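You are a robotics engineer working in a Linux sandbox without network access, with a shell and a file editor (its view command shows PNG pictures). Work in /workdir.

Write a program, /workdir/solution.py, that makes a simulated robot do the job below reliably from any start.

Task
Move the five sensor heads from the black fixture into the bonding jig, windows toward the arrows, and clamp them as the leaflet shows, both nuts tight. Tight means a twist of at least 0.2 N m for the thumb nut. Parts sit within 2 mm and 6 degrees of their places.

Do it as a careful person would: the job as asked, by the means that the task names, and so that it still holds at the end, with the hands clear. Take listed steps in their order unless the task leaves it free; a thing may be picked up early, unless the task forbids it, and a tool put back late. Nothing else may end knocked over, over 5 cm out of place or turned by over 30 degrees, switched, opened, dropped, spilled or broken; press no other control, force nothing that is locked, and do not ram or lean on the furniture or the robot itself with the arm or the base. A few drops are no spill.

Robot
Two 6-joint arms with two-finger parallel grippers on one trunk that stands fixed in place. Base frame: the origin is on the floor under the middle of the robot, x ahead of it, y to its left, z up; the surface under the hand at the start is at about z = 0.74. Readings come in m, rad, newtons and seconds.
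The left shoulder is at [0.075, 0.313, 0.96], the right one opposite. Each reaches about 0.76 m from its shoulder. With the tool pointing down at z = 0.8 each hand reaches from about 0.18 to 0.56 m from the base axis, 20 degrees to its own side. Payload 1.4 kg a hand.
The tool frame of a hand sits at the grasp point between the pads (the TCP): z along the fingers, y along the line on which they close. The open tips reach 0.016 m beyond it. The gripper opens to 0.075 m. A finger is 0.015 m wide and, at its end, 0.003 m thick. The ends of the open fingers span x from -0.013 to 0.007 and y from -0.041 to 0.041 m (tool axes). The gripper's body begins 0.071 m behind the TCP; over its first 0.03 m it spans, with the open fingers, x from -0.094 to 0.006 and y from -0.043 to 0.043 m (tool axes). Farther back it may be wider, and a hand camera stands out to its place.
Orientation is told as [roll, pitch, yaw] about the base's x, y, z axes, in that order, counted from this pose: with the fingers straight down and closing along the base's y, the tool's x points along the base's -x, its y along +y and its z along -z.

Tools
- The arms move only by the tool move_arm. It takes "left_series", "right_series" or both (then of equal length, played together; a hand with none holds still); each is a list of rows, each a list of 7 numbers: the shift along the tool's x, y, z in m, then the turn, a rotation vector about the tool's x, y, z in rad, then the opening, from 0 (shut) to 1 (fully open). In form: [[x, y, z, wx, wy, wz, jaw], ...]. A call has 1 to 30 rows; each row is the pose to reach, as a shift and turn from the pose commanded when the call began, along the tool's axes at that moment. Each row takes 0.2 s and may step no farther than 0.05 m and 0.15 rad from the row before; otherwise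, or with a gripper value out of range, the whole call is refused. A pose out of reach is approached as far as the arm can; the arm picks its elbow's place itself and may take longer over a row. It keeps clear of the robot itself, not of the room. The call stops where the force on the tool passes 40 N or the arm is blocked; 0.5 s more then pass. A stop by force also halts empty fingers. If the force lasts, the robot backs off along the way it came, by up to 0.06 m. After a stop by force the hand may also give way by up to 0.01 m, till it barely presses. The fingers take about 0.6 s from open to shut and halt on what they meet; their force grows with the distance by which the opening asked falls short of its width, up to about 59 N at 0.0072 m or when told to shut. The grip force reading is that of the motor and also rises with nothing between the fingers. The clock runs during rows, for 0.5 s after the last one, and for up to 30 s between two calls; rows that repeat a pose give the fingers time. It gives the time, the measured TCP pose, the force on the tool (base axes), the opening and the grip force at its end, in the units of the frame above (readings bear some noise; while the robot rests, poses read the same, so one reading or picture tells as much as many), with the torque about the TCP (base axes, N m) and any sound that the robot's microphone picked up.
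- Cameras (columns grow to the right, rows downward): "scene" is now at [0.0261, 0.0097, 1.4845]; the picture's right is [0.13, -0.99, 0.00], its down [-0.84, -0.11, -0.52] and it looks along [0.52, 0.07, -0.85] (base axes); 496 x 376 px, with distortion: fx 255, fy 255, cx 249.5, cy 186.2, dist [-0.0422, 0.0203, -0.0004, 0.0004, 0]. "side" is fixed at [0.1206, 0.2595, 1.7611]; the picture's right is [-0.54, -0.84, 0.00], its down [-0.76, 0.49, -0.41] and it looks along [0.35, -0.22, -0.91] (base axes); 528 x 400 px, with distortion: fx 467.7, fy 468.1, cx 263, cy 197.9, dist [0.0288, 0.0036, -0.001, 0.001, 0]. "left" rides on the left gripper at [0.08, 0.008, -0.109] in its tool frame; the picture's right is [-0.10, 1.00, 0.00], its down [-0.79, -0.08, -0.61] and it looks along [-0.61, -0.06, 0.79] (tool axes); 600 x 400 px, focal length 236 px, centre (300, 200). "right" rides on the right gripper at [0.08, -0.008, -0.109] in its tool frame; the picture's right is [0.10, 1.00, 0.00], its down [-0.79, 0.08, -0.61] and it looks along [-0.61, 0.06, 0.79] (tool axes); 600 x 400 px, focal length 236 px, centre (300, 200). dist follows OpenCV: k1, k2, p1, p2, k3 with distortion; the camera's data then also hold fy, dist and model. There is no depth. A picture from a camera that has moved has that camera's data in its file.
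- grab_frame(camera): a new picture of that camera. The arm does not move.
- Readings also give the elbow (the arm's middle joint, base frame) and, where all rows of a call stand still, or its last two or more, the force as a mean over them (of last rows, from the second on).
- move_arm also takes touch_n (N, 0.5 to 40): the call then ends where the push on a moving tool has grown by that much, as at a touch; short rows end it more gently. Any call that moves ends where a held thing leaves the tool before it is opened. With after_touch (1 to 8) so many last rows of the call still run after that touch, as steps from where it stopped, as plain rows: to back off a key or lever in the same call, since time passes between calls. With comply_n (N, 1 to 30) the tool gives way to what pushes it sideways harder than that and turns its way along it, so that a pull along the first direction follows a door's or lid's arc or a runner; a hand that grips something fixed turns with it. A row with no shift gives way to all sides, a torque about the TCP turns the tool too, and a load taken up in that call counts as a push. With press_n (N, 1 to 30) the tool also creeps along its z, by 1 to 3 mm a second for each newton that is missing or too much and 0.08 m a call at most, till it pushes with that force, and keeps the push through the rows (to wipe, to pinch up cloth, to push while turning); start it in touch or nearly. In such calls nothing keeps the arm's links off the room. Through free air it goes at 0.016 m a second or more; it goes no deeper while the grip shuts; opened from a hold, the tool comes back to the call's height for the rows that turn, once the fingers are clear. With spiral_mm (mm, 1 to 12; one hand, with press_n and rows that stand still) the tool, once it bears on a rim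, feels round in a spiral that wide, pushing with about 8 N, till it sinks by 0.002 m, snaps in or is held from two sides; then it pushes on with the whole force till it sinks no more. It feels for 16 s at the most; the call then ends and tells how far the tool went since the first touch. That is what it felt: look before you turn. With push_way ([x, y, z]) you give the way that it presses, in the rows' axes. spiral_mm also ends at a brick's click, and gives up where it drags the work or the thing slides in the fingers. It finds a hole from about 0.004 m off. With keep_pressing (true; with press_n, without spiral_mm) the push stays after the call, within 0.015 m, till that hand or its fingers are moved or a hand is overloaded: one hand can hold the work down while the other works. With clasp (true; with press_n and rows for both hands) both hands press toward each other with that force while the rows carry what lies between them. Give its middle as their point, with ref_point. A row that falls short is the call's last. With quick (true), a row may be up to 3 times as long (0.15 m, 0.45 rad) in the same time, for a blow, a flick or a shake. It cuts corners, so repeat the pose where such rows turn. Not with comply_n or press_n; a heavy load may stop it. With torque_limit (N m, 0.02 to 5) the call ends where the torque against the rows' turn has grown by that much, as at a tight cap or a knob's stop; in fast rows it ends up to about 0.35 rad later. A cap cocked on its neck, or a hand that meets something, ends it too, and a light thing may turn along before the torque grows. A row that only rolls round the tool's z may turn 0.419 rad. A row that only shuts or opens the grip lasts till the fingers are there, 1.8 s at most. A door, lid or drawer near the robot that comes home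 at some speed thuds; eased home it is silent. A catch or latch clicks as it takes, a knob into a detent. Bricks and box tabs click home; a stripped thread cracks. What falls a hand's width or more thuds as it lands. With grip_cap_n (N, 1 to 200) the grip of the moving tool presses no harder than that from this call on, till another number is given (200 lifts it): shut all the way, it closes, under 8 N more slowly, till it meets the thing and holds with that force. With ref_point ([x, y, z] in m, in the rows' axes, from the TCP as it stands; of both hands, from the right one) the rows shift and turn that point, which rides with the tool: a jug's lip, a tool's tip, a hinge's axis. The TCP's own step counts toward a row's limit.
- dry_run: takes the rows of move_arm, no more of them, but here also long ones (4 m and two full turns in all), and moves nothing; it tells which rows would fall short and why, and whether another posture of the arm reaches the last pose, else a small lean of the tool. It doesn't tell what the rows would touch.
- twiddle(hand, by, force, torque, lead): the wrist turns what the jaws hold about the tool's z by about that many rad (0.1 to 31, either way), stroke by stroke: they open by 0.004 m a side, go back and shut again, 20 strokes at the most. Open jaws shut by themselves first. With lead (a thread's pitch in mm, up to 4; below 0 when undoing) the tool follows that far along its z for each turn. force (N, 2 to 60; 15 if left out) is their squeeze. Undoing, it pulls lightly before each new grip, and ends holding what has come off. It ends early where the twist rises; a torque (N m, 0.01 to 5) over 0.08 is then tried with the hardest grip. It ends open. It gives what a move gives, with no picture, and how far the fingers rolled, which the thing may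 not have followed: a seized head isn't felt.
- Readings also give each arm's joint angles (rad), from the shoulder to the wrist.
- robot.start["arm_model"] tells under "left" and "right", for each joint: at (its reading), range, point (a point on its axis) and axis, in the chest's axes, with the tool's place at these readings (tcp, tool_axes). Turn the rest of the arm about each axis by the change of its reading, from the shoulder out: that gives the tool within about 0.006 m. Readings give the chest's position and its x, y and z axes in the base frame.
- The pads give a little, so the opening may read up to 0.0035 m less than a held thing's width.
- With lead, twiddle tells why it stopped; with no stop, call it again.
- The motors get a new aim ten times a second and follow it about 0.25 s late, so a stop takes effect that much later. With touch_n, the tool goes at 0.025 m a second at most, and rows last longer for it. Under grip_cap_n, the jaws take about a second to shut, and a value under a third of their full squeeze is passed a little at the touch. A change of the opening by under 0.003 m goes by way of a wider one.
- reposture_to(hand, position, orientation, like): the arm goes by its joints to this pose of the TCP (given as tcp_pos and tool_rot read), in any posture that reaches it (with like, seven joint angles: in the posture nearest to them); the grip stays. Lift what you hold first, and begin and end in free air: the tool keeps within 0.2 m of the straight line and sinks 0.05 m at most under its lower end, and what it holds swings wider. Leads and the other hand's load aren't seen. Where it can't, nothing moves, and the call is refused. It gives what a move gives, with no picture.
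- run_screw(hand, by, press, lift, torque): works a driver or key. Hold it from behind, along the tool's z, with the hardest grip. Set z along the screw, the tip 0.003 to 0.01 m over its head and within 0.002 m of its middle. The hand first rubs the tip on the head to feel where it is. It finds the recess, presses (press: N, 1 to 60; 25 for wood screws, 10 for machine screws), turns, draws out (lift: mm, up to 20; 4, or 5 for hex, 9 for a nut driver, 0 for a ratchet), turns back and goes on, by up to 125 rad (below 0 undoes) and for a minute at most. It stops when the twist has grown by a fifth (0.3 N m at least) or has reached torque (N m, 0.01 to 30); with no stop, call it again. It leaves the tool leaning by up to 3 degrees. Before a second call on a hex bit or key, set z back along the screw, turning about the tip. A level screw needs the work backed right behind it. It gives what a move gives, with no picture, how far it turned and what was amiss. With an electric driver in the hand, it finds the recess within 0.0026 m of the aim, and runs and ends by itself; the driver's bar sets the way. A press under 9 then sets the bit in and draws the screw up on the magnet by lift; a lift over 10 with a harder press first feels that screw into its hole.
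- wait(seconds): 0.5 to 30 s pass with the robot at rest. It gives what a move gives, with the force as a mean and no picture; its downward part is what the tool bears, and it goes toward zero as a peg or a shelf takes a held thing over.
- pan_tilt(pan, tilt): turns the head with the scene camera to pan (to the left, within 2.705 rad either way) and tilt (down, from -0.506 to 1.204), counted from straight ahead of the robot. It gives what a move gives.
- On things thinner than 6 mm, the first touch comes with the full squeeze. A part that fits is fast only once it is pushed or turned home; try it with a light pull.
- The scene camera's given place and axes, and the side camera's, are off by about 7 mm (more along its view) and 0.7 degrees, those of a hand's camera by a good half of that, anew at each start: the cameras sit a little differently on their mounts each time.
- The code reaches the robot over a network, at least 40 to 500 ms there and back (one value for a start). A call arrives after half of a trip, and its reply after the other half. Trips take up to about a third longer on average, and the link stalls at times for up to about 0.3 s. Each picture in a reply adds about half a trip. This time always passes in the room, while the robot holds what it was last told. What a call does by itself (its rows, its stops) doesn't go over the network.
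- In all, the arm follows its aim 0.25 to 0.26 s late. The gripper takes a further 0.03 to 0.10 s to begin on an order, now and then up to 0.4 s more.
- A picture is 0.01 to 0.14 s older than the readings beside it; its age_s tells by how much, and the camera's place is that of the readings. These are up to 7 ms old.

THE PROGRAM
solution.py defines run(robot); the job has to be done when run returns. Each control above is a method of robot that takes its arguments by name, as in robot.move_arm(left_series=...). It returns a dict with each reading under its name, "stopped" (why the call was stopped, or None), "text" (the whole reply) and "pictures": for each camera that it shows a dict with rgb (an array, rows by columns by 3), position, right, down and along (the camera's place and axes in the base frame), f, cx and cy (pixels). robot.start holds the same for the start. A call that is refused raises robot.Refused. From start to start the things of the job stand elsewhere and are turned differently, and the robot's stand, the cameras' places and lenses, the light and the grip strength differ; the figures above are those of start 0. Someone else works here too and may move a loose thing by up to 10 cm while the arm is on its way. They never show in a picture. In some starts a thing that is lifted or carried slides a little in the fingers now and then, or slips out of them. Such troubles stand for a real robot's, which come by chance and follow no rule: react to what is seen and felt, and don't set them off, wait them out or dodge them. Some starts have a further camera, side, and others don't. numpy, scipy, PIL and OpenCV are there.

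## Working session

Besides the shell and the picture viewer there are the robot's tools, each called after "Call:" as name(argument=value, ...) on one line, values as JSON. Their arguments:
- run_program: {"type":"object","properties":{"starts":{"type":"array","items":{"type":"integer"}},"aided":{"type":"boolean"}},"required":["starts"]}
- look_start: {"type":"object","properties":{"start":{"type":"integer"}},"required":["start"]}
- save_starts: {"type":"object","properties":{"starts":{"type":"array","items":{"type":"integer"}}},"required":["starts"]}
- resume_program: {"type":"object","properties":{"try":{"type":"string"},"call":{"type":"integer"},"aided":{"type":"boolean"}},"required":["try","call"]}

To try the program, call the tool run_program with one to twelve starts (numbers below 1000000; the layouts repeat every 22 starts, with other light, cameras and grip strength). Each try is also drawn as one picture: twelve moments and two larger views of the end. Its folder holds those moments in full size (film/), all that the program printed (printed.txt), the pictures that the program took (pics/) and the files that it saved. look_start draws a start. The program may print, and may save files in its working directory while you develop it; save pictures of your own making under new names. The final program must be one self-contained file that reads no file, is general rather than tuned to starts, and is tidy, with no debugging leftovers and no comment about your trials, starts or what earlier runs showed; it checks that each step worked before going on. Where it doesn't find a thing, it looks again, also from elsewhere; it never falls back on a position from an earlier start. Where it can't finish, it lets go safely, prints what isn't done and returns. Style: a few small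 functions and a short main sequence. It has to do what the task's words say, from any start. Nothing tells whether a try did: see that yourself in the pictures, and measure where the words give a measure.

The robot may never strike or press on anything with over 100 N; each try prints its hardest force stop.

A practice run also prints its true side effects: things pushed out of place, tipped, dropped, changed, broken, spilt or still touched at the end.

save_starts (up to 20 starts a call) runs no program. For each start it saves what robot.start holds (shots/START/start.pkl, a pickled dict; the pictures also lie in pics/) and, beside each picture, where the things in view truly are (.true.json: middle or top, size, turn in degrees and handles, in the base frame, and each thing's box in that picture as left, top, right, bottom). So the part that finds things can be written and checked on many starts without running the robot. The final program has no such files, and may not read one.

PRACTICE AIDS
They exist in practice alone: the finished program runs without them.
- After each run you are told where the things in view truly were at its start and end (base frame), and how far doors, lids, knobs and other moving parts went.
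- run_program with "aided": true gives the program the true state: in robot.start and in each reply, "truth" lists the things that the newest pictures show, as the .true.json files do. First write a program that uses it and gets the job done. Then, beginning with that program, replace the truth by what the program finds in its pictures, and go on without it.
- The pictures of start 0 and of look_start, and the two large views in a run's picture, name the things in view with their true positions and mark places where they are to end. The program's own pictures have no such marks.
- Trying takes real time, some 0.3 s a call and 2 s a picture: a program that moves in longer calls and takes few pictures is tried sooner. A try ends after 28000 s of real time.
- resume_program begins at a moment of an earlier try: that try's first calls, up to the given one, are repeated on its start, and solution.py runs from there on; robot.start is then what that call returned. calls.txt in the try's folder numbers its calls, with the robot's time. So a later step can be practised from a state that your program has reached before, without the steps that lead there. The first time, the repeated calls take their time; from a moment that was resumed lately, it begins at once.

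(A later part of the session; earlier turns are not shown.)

View /workdir/tmp/m_side0.png

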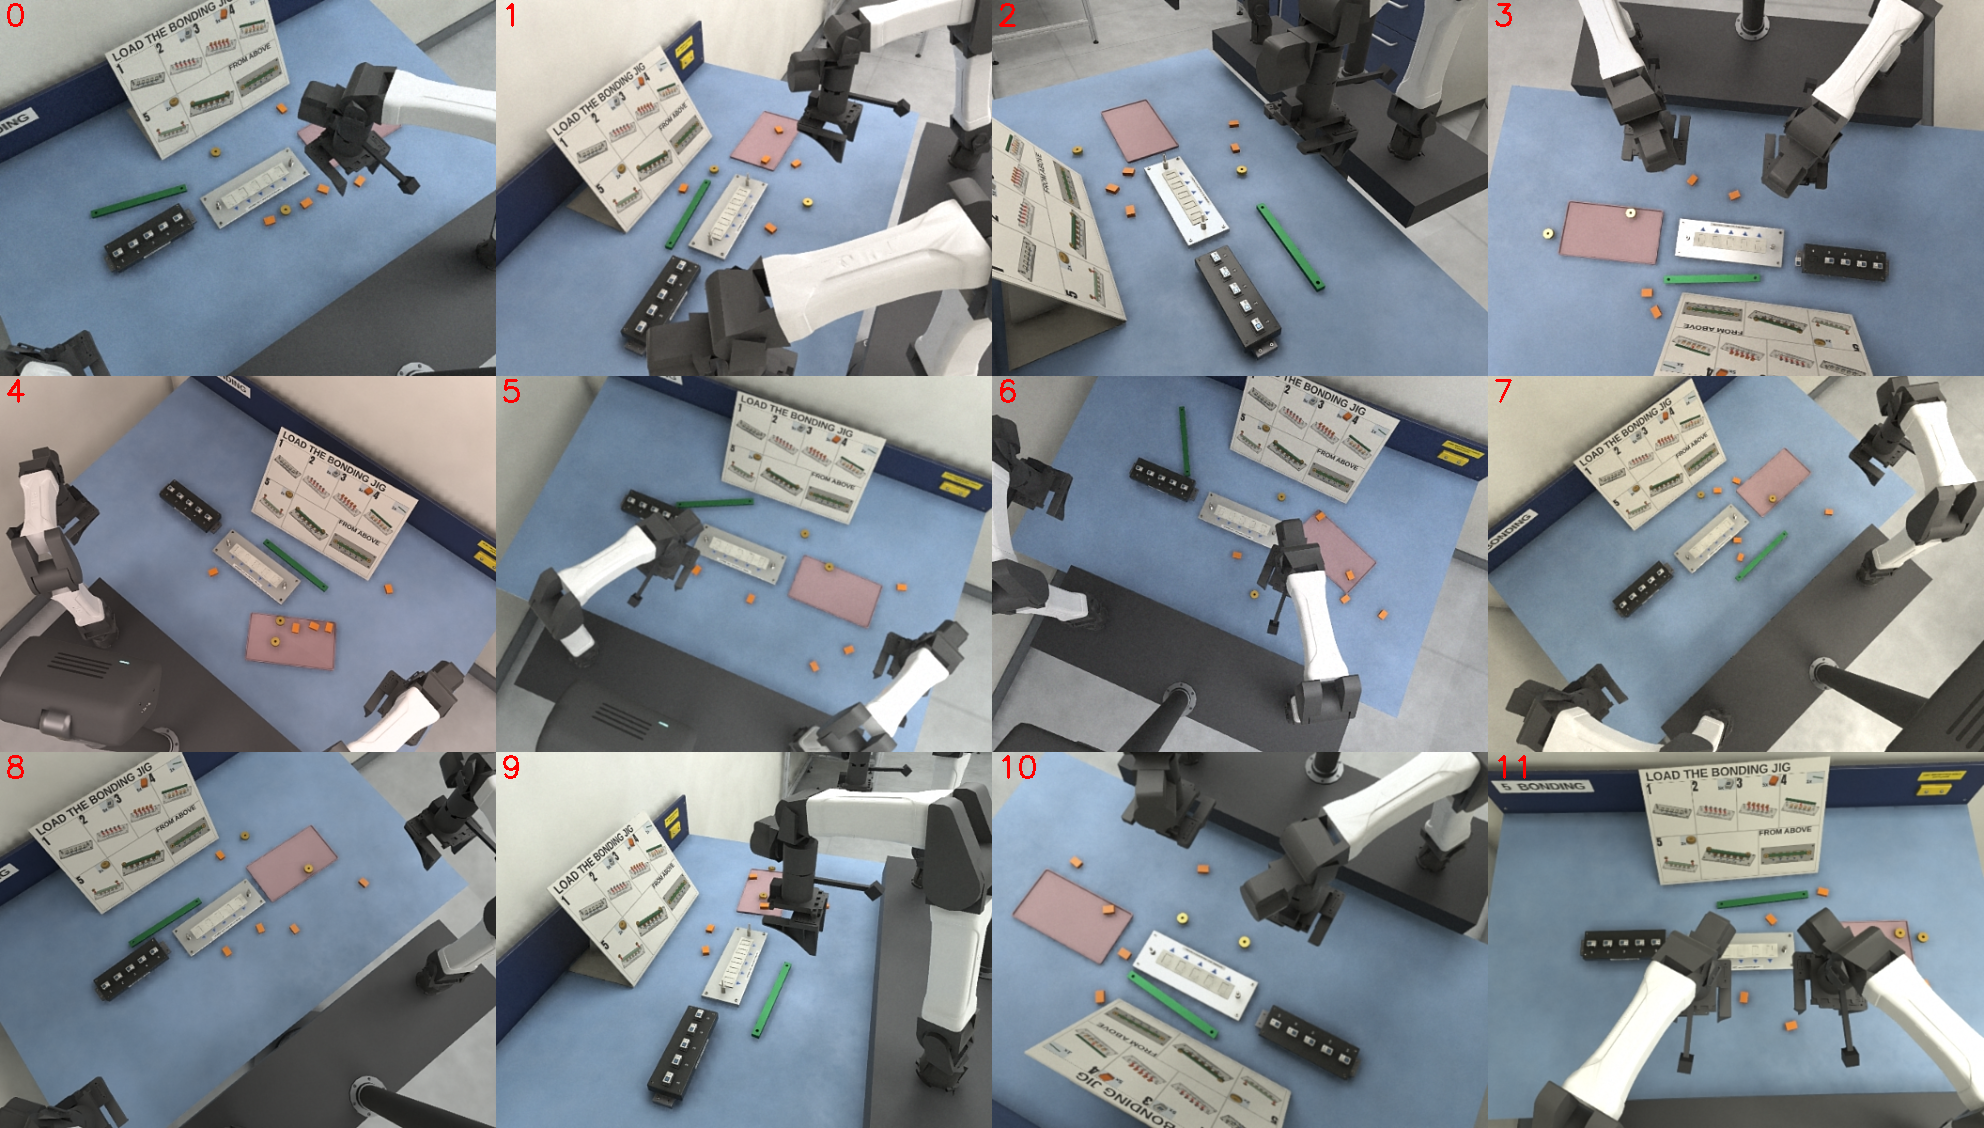

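View /workdir/tmp/m_scene1.png

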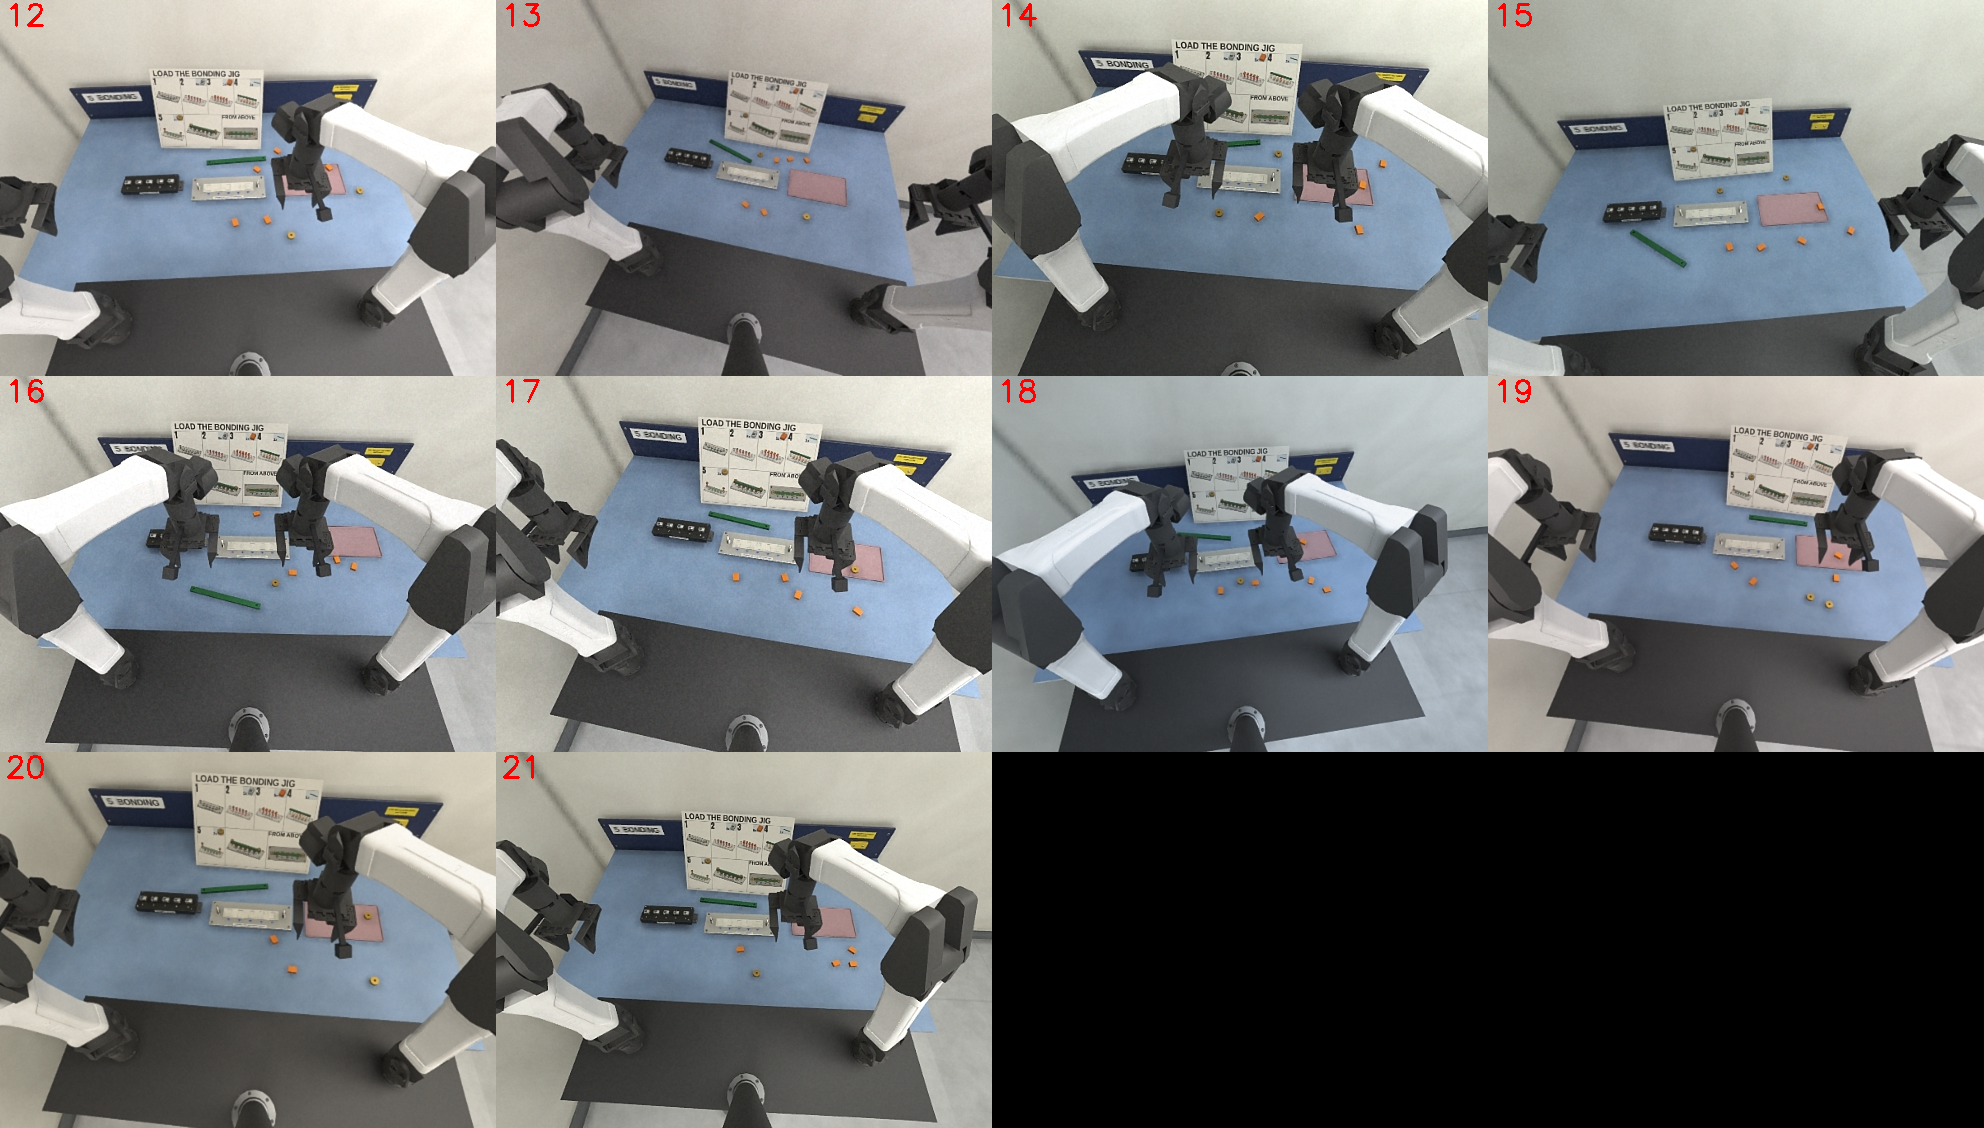

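View /workdir/runs/003_start3/pics/000_side.png

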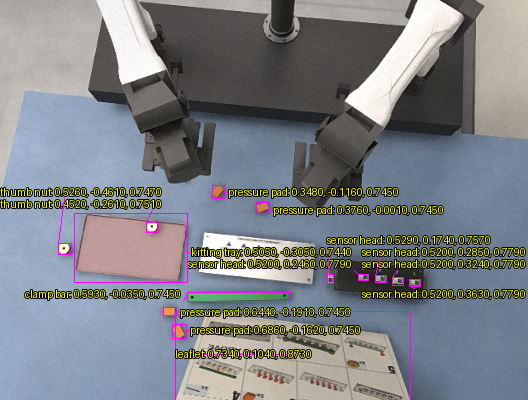

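```bash
cd /workdir; python3 -c "
import cv2,numpy as np
im=cv2.imread('shots/3/pics/000_side.png')[190:330,180:440]
cv2.imwrite('tmp/a.png',cv2.resize(im,None,fx=5,fy=5,interpolation=cv2.INTER_CUBIC))
im=cv2.imread('shots/11/pics/000_side.png')[0:150,150:370]
cv2.imwrite('tmp/b.png',cv2.resize(im,None,fx=6,fy=6,interpolation=cv2.INTER_CUBIC))
"; cat shots/3/pics/000_side.true.json
```

```text
{"time_s": 0.0, "things": [{"name": "sensor head", "centre": [0.52, 0.363, 0.779], "size": [0.021, 0.013, 0.01], "yaw": -90.0, "tilt": 0, "foot_top_z": [0.774, 0.784], "box": [409, 279, 420, 286]}, {"name": "pressure pad", "centre": [0.376, -0.001, 0.745], "size": [0.026, 0.018, 0.011], "yaw": 119.0, "tilt": 0, "foot_top_z": [0.74, 0.751], "box": [256, 202, 269, 213]}, {"name": "sensor head", "centre": [0.52, 0.324, 0.779], "size": [0.021, 0.013, 0.01], "yaw": -90.0, "tilt": 0, "foot_top_z": [0.774, 0.784], "box": [392, 277, 403, 285]}, {"name": "pressure pad", "centre": [0.686, -0.162, 0.745], "size": [0.026, 0.018, 0.011], "yaw": -143.0, "tilt": 0, "foot_top_z": [0.74, 0.751], "box": [172, 324, 186, 338]}, {"name": "sensor head", "centre": [0.52, 0.285, 0.779], "size": [0.021, 0.013, 0.01], "yaw": -90.0, "tilt": 0, "foot_top_z": [0.774, 0.784], "box": [375, 275, 386, 282]}, {"name": "pressure pad", "centre": [0.319, -0.207, 0.745], "size": [0.026, 0.018, 0.011], "yaw": 70.0, "tilt": 0, "foot_top_z": [0.74, 0.751]}, {"name": "sensor head", "centre": [0.52, 0.246, 0.779], "size": [0.021, 0.013, 0.01], "yaw": -90.0, "tilt": 0, "foot_top_z": [0.774, 0.784], "box": [358, 274, 368, 280]}, {"name": "pressure pad", "centre": [0.644, -0.191, 0.745], "size": [0.026, 0.018, 0.011], "yaw": -83.0, "tilt": 0, "foot_top_z": [0.74, 0.751], "box": [163, 307, 176, 315]}, {"name": "sensor head", "centre":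 [0.529, 0.174, 0.757], "size": [0.021, 0.013, 0.01], "yaw": -177.0, "tilt": 0, "foot_top_z": [0.752, 0.762], "box": [327, 274, 333, 283]}, {"name": "pressure pad", "centre": [0.348, -0.116, 0.745], "size": [0.026, 0.018, 0.011], "yaw": 149.0, "tilt": 0, "foot_top_z": [0.74, 0.751], "box": [212, 185, 224, 198]}, {"name": "clamp bar", "centre": [0.593, -0.035, 0.745], "size": [0.24, 0.018, 0.011], "yaw": -83.0, "tilt": 0, "foot_top_z": [0.74, 0.751], "box": [187, 292, 290, 301]}, {"name": "thumb nut", "centre": [0.452, -0.261, 0.751], "size": [0.025, 0.025, 0.014], "yaw": 59.0, "tilt": 0, "foot_top_z": [0.744, 0.758], "box": [146, 222, 158, 232]}, {"name": "thumb nut", "centre": [0.526, -0.461, 0.747], "size": [0.025, 0.025, 0.014], "yaw": -22.0, "tilt": 0, "foot_top_z": [0.74, 0.754], "box": [58, 243, 71, 254]}, {"name": "kitting tray", "centre": [0.505, -0.305, 0.744], "size": [0.25, 0.14, 0.008], "yaw": -90.0, "tilt": 0, "foot_top_z": [0.74, 0.748], "box": [74, 213, 187, 282]}, {"name": "leaflet", "centre": [0.734, 0.104, 0.873], "size": [0.42, 0.193, 0.265], "yaw": -91.0, "tilt": 0, "foot_top_z": [0.74, 1.005], "box": [175, 311, 410, 402]}]}
```

View /workdir/tmp/a.png

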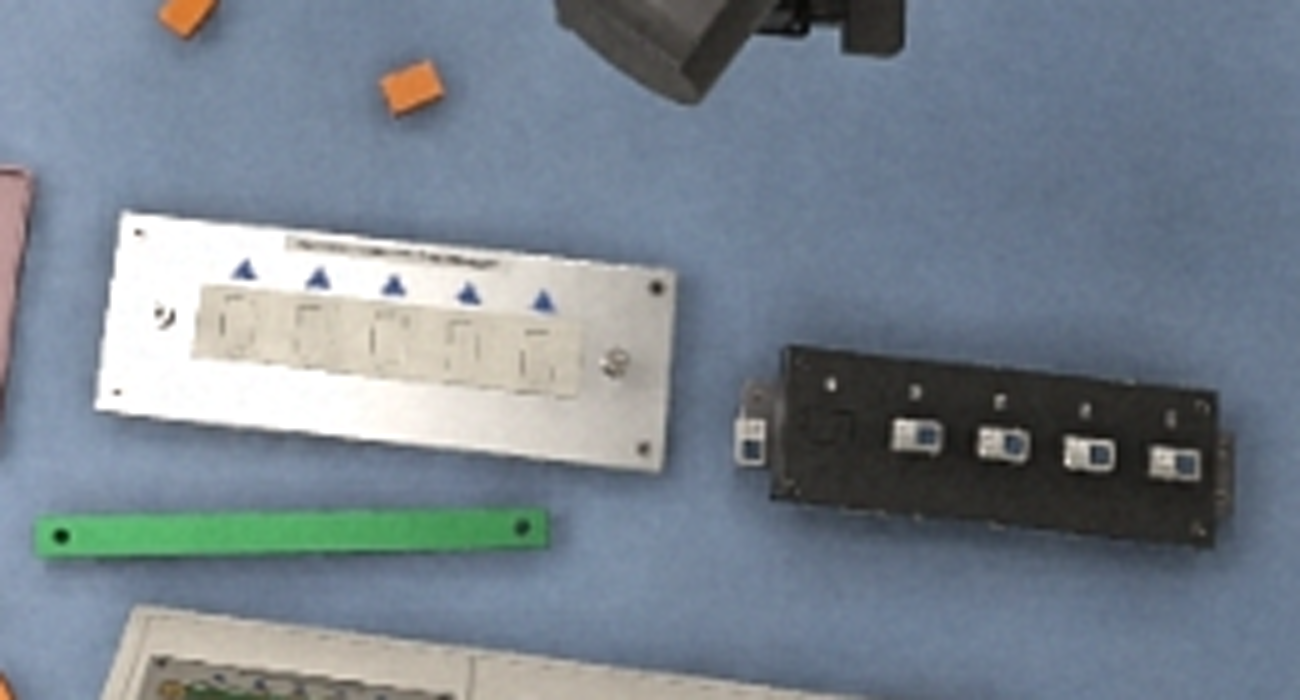

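View /workdir/tmp/b.png

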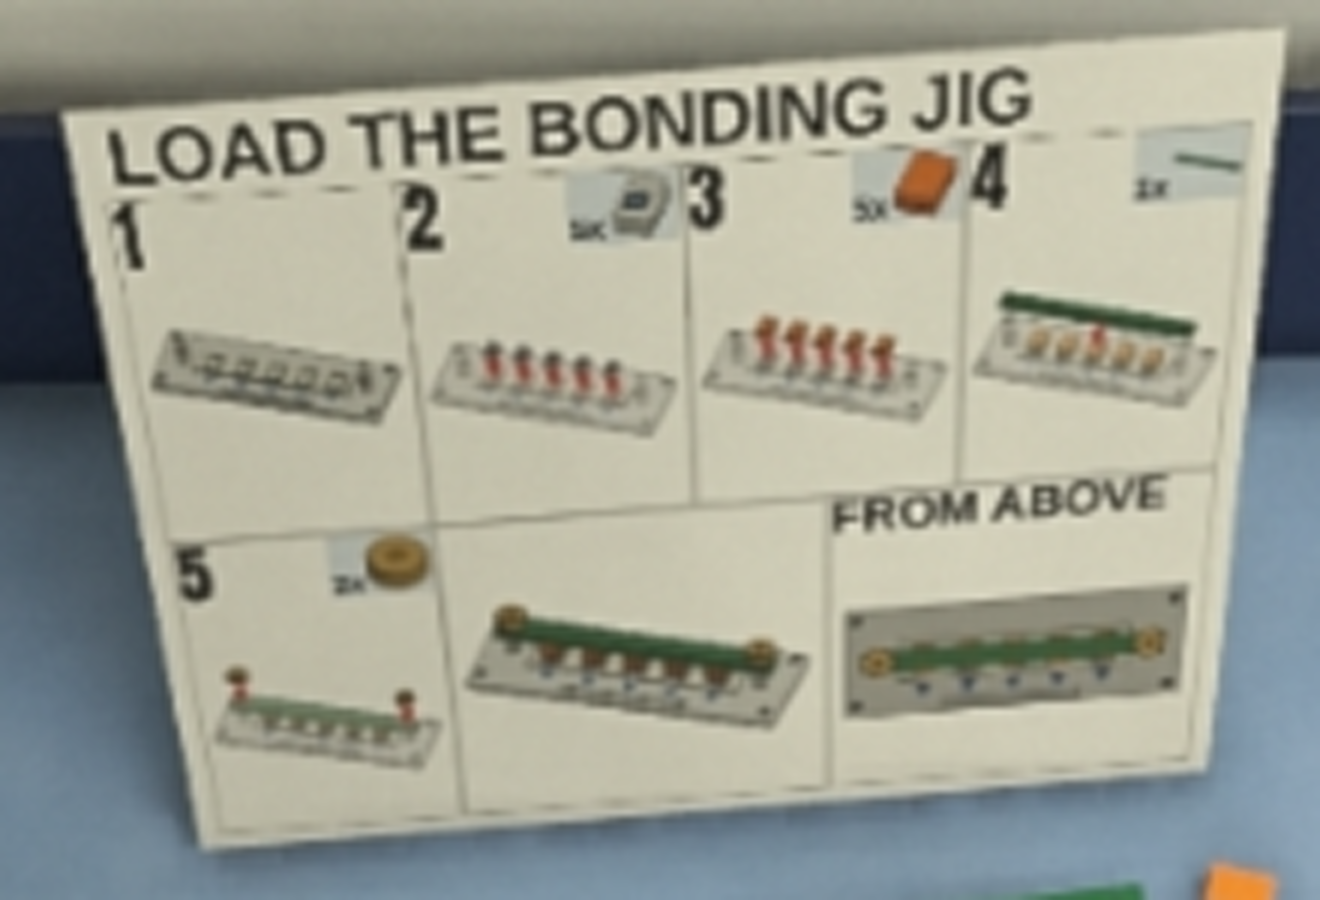

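```bash
cd /workdir; cat > solution.py <<'EOF'
import time, os, pickle, sys
import numpy as np
from scipy.spatial.transform import Rotation as Rot
R0=np.diag([-1.,1,-1])
def ori(rpy): return Rot.from_euler('xyz',rpy).as_matrix()@R0
class Arm:
    def __init__(s,robot,side):
        s.robot,s.side=robot,side
        s.r=robot.start
        s.p=np.array(s.r[side+'_tcp_pos']); s.R=ori(s.r[side+'_tool_rot']); s.jaw=1.
    def go(s,p,R=None,jaw=None,step=0.04,hold=1,**kw):
        p=np.array(p,float); R=s.R if R is None else R
        if jaw is not None: s.jaw=jaw
        d=s.R.T@(p-s.p); w=Rot.from_matrix(s.R.T@R).as_rotvec()
        n=max(1,int(np.ceil(max(np.linalg.norm(d)/step,np.linalg.norm(w)/0.14))))
        rows=[[*map(float,d*k/n),*map(float,w*k/n),s.jaw] for k in range(1,n+1)]
        rows+=[rows[-1]]*hold
        t=time.time()
        s.r=s.robot.move_arm(**{s.side+'_series':rows},**kw)
        s.p,s.R=p,R
        m=np.array(s.r[s.side+'_tcp_pos']); Rm=ori(s.r[s.side+'_tool_rot'])
        print(s.side,'cmd',p.round(4),'err mm',((m-p)*1000).round(1),'deg',np.degrees(Rot.from_matrix(Rm@R.T).as_rotvec()).round(1),'F',s.r[s.side+'_force'],s.r['stopped'],list(s.r.get('pictures',{})),'%.1fs'%(time.time()-t),s.r['time'])
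        return s.r
def run(robot):
    print(os.getcwd(),os.listdir('.'),sys.path, dir(robot))
    print(robot.start.keys())
    L,Rr=Arm(robot,'left'),Arm(robot,'right')
    log=[]
    r=Rr.go([0.3,-0.4,0.97]); print(r['text']); print(r.keys()); print(type(r.get('pictures')))
    def shot(a):
        t=time.time()
        r=robot.grab_frame(camera=a.side); print('grab',time.time()-t,list(r.keys())); log.append(r)
    L.go([0.45,0.285,0.9],ori([0,0,0])); shot(L); print(log[-1]['text'])
    L.go([0.52,0.285,0.83],ori([0,0,0])); shot(L)
    L.go([0.52,0.285,0.81],ori([0,0,0])); shot(L)
    L.go([0.52,0.285,0.83],ori([0,0,-1.57])); shot(L)
    L.go([0.52,0.285,0.81],ori([0,0,-1.57])); shot(L)
    L.go([0.5,0.1,0.86],ori([0,0,0])); shot(L)
    L.go([0.5,0.0,0.82],ori([0,-0.2,0])); shot(L)
    L.go([0.5,0.0,0.79],ori([0,-0.2,0])); shot(L)
    L.go([0.44,0.0,0.79],ori([0,0,0])); shot(L)
    L.go([0.44,0.1,0.79],ori([0,0,0])); shot(L)
    L.go([0.42,-0.0,0.78],ori([0,0,0])); shot(L)
    L.go([0.45,0.1,0.9],ori([0,-0.5,0])); shot(L)
    L.go([0.55,0.1,0.9],ori([0,-0.6,0])); shot(L)
    print(robot.dry_run(left_series=[[0,0,0.3,0,0,0,1]])['text'])
    pickle.dump(log,open('log.pkl','wb'))
EOF
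```

```text
(no output)
```

Call:
run_program(starts=[0], aided=true)

```text
start 0: the program ran to its end; ended at 33 s after 28 calls; force stops 0; side effects: none; picture: runs/004_start0/film.png
truly, at the start (base frame, m): sensor head middle [0.52, 0.363, 0.779], turned -90.0 degrees; pressure pad middle [0.369, -0.23, 0.745], turned -71.0 degrees; sensor head middle [0.52, 0.324, 0.779], turned -90.0 degrees; pressure pad middle [0.394, -0.082, 0.745], turned 91.0 degrees; sensor head middle [0.52, 0.285, 0.779], turned -90.0 degrees; pressure pad middle [0.405, 0.021, 0.745], turned -106.0 degrees; sensor head middle [0.52, 0.246, 0.779], turned -90.0 degrees; pressure pad middle [0.658, -0.19, 0.745], turned 4.0 degrees; sensor head middle [0.52, 0.207, 0.779], turned -90.0 degrees; pressure pad middle [0.402, -0.14, 0.745], turned -145.0 degrees; clamp bar middle [0.625, 0.264, 0.745], turned 75.0 degrees; thumb nut middle [0.638, 0.033, 0.747], turned 29.0 degrees; thumb nut middle [0.406, -0.027, 0.747], turned -137.0 degrees; kitting tray middle [0.505, -0.305, 0.744], turned -90.0 degrees
truly, at the end (base frame, m): sensor head middle [0.52, 0.363, 0.779], turned -90.0 degrees; pressure pad middle [0.369, -0.23, 0.745], turned -71.0 degrees; sensor head middle [0.52, 0.324, 0.779], turned -90.0 degrees; pressure pad middle [0.394, -0.082, 0.745], turned 91.0 degrees; sensor head middle [0.52, 0.285, 0.779], turned -90.0 degrees; pressure pad middle [0.405, 0.021, 0.745], turned -106.0 degrees; sensor head middle [0.52, 0.246, 0.779], turned -90.0 degrees; pressure pad middle [0.658, -0.19, 0.745], turned 4.0 degrees; sensor head middle [0.52, 0.207, 0.779], turned -90.0 degrees; pressure pad middle [0.402, -0.14, 0.745], turned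 -145.0 degrees; clamp bar middle [0.625, 0.264, 0.745], turned 75.0 degrees; thumb nut middle [0.638, 0.033, 0.747], turned 29.0 degrees; thumb nut middle [0.406, -0.027, 0.747], turned -137.0 degrees; leaflet middle [0.802, -0.044, 0.873], turned -87.0 degrees; kitting tray middle [0.505, -0.305, 0.744], turned -90.0 degrees
.7, 1.1, -1.9] None [] 1.0s 5.3
grab 0.8652377128601074 ['stopped', 'text', 'taken', 'truth', 'pictures']
taken
left cmd [0.52  0.285 0.83 ] err mm [ 1.9 -3.1  2.6] deg [-0.  -1.1 -0.6] F [-10.2, 0.0, -1.0] None [] 0.7s 7.3
grab 0.5551602840423584 ['stopped', 'text', 'taken', 'truth', 'pictures']
left cmd [0.52  0.285 0.81 ] err mm [ 3.  -3.1 12.7] deg [-0.  -1.2 -0.6] F [0.3, -1.1, 2.2] None [] 0.4s 8.9
grab 0.48036742210388184 ['stopped', 'text', 'taken', 'truth', 'pictures']
left cmd [0.52  0.285 0.83 ] err mm [ -4.2   2.9 -10.9] deg [0.3 1.9 1.8] F [8.7, -1.1, -0.3] None [] 1.2s 12.7
grab 0.7955935001373291 ['stopped', 'text', 'taken', 'truth', 'pictures']
left cmd [0.52  0.285 0.81 ] err mm [-0.3  2.4  1.7] deg [0.1 0.5 1.3] F [5.1, -0.6, 1.1] None [] 0.5s 14.3
grab 0.5005228519439697 ['stopped', 'text', 'taken', 'truth', 'pictures']
left cmd [0.5  0.1  0.86] err mm [ 6.1 24.8 -1.2] deg [ -0.7  -1.4 -12.3] F [-0.2, 1.6, 1.1] None [] 1.1s 17.9
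grab 0.7541918754577637 ['stopped', 'text', 'taken', 'truth', 'pictures']
left cmd [0.5  0.   0.82] err mm [-24.1  24.2  -4.6] deg [ -0.6   0.5 -12.3] F [-4.9, 3.6, 0.0] None [] 0.6s 20.1
grab 0.5302977561950684 ['stopped', 'text', 'taken', 'truth', 'pictures']
left cmd [0.5  0.   0.79] err mm [-27.   25.7  -3.2] deg [  0.    1.4 -12.3] F [-6.9, 5.0, -0.2] None [] 0.5s 21.7
grab 0.5598354339599609 ['stopped', 'text', 'taken', 'truth', 'pictures']
left cmd [0.44 0.   0.79] err mm [-10.9  37.4 -13.2] deg [  0.7  -0.9 -11.7] F [6.4, -2.4, -0.7] None [] 0.5s 23.5
grab 0.6353540420532227 ['stopped', 'text', 'taken', 'truth', 'pictures']
left cmd [0.44 0.1  0.79] err mm [ -1.   37.4 -13.8] deg [  1.2   1.5 -10. ] F [7.3, -3.4, -1.8] None [] 0.6s 25.5
grab 0.4978518486022949 ['stopped', 'text', 'taken', 'truth', 'pictures']
left cmd [ 0.42 -0.    0.78] err mm [-17.9  43.    0.5] deg [  0.2  -0.8 -12.3] F [-6.0, 4.7, 1.2] None [] 0.6s 27.5
grab 0.5237486362457275 ['stopped', 'text', 'taken', 'truth', 'pictures']
left cmd [0.45 0.1  0.9 ] err mm [  0.1  27.1 -10.7] deg [ -0.7   1.4 -11. ] F [5.4, -4.0, 0.8] None [] 0.7s 29.7
grab 0.7564899921417236 ['stopped', 'text', 'taken', 'truth', 'pictures']
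left cmd [0.55 0.1  0.9 ] err mm [-8.7  8.7 -6.1] deg [ -0.7   0.5 -11.3] F [-6.1, 2.1, -0.7] None [] 0.6s 31.7
grab 0.5145947933197021 ['stopped', 'text', 'taken', 'truth', 'pictures']
left hand would fall short: row 1 (row 1: the arm is stretched; short by 0.103 m and 0.0 rad; no clear posture reaches the last pose from here)
```

```bash
cd /workdir; ls -R runs/004_start0 | head -80; cat runs/004_start0/printed.txt | head -50; cat runs/004_start0/calls.txt
```

```text
runs/004_start0:
calls.txt
film
film.png
log.pkl
pics
printed.txt
solution.py

runs/004_start0/film:
00_0s.png
01_5s.png
02_5s.png
03_13s.png
04_13s.png
05_18s.png
06_18s.png
07_23s.png
08_23s.png
09_30s.png
10_30s.png
11_33s.png

runs/004_start0/pics:
000_left.json
000_left.png
000_right.json
000_right.png
000_scene.json
000_scene.png
000_side.json
000_side.png
004_left.json
004_left.png
006_left.json
006_left.png
008_left.json
008_left.png
011_left.json
011_left.png
013_left.json
013_left.png
016_left.json
016_left.png
018_left.json
018_left.png
020_left.json
020_left.png
023_left.json
023_left.png
025_left.json
025_left.png
027_left.json
027_left.png
030_left.json
030_left.png
032_left.json
032_left.png
dict_keys(['stopped', 'text', 'time', 'left_tcp_pos', 'left_tool_rot', 'left_force', 'left_wrist_torque', 'left_finger_gap', 'left_finger_force', 'left_joint angles', 'left_elbow', 'right_tcp_pos', 'right_tool_rot', 'right_force', 'right_wrist_torque', 'right_finger_gap', 'right_finger_force', 'right_joint angles', 'right_elbow', 'chest position', 'chest axes', 'head pan, tilt', 'truth', 'pictures', 'arm_model'])
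right cmd [ 0.3  -0.4   0.97] err mm [-6.3 -1.2  0.2] deg [-0.5  1.  -1.2] F [-4.5, 1.3, -2.3] None [] 1.0s 2.5
time: 2.5
left_tcp_pos: [0.2393, 0.4885, 0.9725]
left_tool_rot: [0.012, 0.012, 0.016]
left_force: [0.1, -0.3, -0.8]
left_wrist_torque: [0.0, -0.03, -0.01]
left_finger_gap: 0.0751
left_finger_force: 0.1
left_joint angles: [-0.693, 0.08, 0.0, 1.773, 1.29, 1.588, -0.677]
left_elbow: [0.0919, 0.326, 1.223]
right_tcp_pos: [0.2937, -0.4012, 0.9702]
right_tool_rot: [-0.007, 0.011, 0.0]
right_force: [-4.5, 1.3, -2.3]
right_wrist_torque: [0.02, 0.07, -0.06]
right_finger_gap: 0.0751
right_finger_force: 0.2
right_joint angles: [-0.344, 0.098, 0.0, 1.765, 1.286, 1.581, -0.342]
right_elbow: [0.103, -0.3151, 1.2229]
right joints allow a turn about the tool's z of: [2.618, -1.745]
chest position: [0.0001, -0.0002, 0.9598]
chest axes: [[1.0, 0.0, 0.0], [0.0, 1.0, 0.0], [0.0, 0.0, 1.0]]
head pan, tilt: [0.133, 1.019]
dict_keys(['stopped', 'text', 'time', 'left_tcp_pos', 'left_tool_rot', 'left_force', 'left_wrist_torque', 'left_finger_gap', 'left_finger_force', 'left_joint angles', 'left_elbow', 'right_tcp_pos', 'right_tool_rot', 'right_force', 'right_wrist_torque', 'right_finger_gap', 'right_finger_force', 'right_joint angles', 'right_elbow', "right joints allow a turn about the tool's z of", 'chest position', 'chest axes', 'head pan, tilt', 'truth', 'pictures'])
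<class 'dict'>
left cmd [0.45  0.285 0.9  ] err mm [-1.1 -1.9 -1.7] deg [-0.  -0.5 -0.9] F [-6.7, 1.1, -1.9] None [] 1.0s 5.3
grab 0.8652377128601074 ['stopped', 'text', 'taken', 'truth', 'pictures']
taken
left cmd [0.52  0.285 0.83 ] err mm [ 1.9 -3.1  2.6] deg [-0.  -1.1 -0.6] F [-10.2, 0.0, -1.0] None [] 0.7s 7.3
grab 0.5551602840423584 ['stopped', 'text', 'taken', 'truth', 'pictures']
left cmd [0.52  0.285 0.81 ] err mm [ 3.  -3.1 12.7] deg [-0.  -1.2 -0.6] F [0.3, -1.1, 2.2] None [] 0.4s 8.9
grab 0.48036742210388184 ['stopped', 'text', 'taken', 'truth', 'pictures']
left cmd [0.52  0.285 0.83 ] err mm [ -4.2   2.9 -10.9] deg [0.3 1.9 1.8] F [8.7, -1.1, -0.3] None [] 1.2s 12.7
grab 0.7955935001373291 ['stopped', 'text', 'taken', 'truth', 'pictures']
left cmd [0.52  0.285 0.81 ] err mm [-0.3  2.4  1.7] deg [0.1 0.5 1.3] F [5.1, -0.6, 1.1] None [] 0.5s 14.3
grab 0.5005228519439697 ['stopped', 'text', 'taken', 'truth', 'pictures']
left cmd [0.5  0.1  0.86] err mm [ 6.1 24.8 -1.2] deg [ -0.7  -1.4 -12.3] F [-0.2, 1.6, 1.1] None [] 1.1s 17.9
grab 0.7541918754577637 ['stopped', 'text', 'taken', 'truth', 'pictures']
left cmd [0.5  0.   0.82] err mm [-24.1  24.2  -4.6] deg [ -0.6   0.5 -12.3] F [-4.9, 3.6, 0.0] None [] 0.6s 20.1
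grab 0.5302977561950684 ['stopped', 'text', 'taken', 'truth', 'pictures']
left cmd [0.5  0.   0.79] err mm [-27.   25.7  -3.2] deg [  0.    1.4 -12.3] F [-6.9, 5.0, -0.2] None [] 0.5s 21.7
grab 0.5598354339599609 ['stopped', 'text', 'taken', 'truth', 'pictures']
left cmd [0.44 0.   0.79] err mm [-10.9  37.4 -13.2] deg [  0.7  -0.9 -11.7] F [6.4, -2.4, -0.7] None [] 0.5s 23.5
grab 0.6353540420532227 ['stopped', 'text', 'taken', 'truth', 'pictures']
left cmd [0.44 0.1  0.79] err mm [ -1.   37.4 -13.8] deg [  1.2   1.5 -10. ] F [7.3, -3.4, -1.8] None [] 0.6s 25.5
grab 0.4978518486022949 ['stopped', 'text', 'taken', 'truth', 'pictures']
left cmd [ 0.42 -0.    0.78] err mm [-17.9  43.    0.5] deg [  0.2  -0.8 -12.3] F [-6.0, 4.7, 1.2] None [] 0.6s 27.5
grab 0.5237486362457275 ['stopped', 'text', 'taken', 'truth', 'pictures']
left cmd [0.45 0.1  0.9 ] err mm [  0.1  27.1 -10.7] deg [ -0.7   1.4 -11. ] F [5.4, -4.0, 0.8] None [] 0.7s 29.7
1 2.5 s move_arm
2 5.3 s move_arm
3 5.6 s grab_frame
4 7.3 s move_arm
5 7.6 s grab_frame
6 8.9 s move_arm
7 9.2 s grab_frame
8 12.7 s move_arm
9 13.0 s grab_frame
10 14.3 s move_arm
11 14.6 s grab_frame
12 17.9 s move_arm
13 18.2 s grab_frame
14 20.1 s move_arm
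15 20.4 s grab_frame
16 21.7 s move_arm
17 22.0 s grab_frame
18 23.5 s move_arm
19 23.7 s grab_frame
20 25.5 s move_arm
21 25.7 s grab_frame
22 27.5 s move_arm
23 27.8 s grab_frame
24 29.7 s move_arm
25 30.0 s grab_frame
26 31.7 s move_arm
27 31.9 s grab_frame
28 32.4 s dry_run
```

View /workdir/runs/004_start0/film.png

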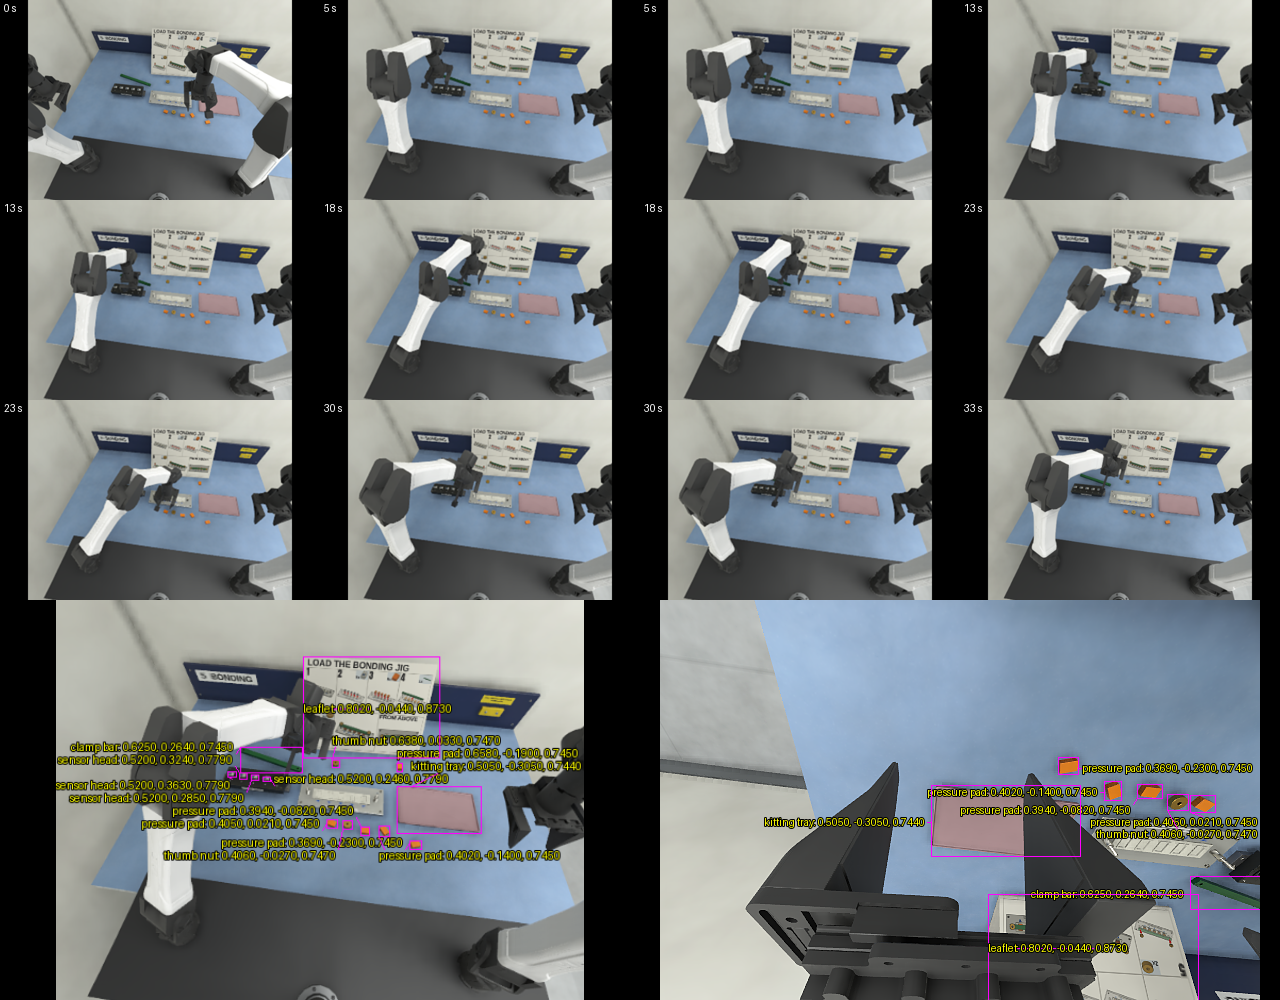

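```bash
cd /workdir; cat > mont.py <<'EOF'
import sys,cv2,numpy as np,os
def mont(files,out,cols=3,scale=1.0,crop=None):
    ims=[]
    for f in files:
        im=cv2.imread(f) if isinstance(f,str) else f
        if crop: im=im[crop[1]:crop[3],crop[0]:crop[2]]
        im=cv2.resize(im,None,fx=scale,fy=scale,interpolation=cv2.INTER_CUBIC)
        if isinstance(f,str): cv2.putText(im,os.path.basename(f)[:-4],(5,18),0,0.6,(0,0,255),2)
        ims.append(im)
    h=max(i.shape[0] for i in ims); w=max(i.shape[1] for i in ims)
    ims=[cv2.copyMakeBorder(i,0,h-i.shape[0],0,w-i.shape[1],0) for i in ims]
    while len(ims)%cols: ims.append(ims[0]*0)
    cv2.imwrite(out,np.vstack([np.hstack(ims[i:i+cols]) for i in range(0,len(ims),cols)]))
if __name__=='__main__':
    import argparse
    a=argparse.ArgumentParser(); a.add_argument('files',nargs='+'); a.add_argument('-o',default='tmp/m.png'); a.add_argument('-c',type=int,default=3); a.add_argument('-s',type=float,default=1); a.add_argument('--crop',type=int,nargs=4)
    a=a.parse_args(); mont(a.files,a.o,a.c,a.s,a.crop)
EOF
python3 mont.py $(ls runs/004_start0/pics/*_left.png | tail -12)
```

```text
(no output)
```

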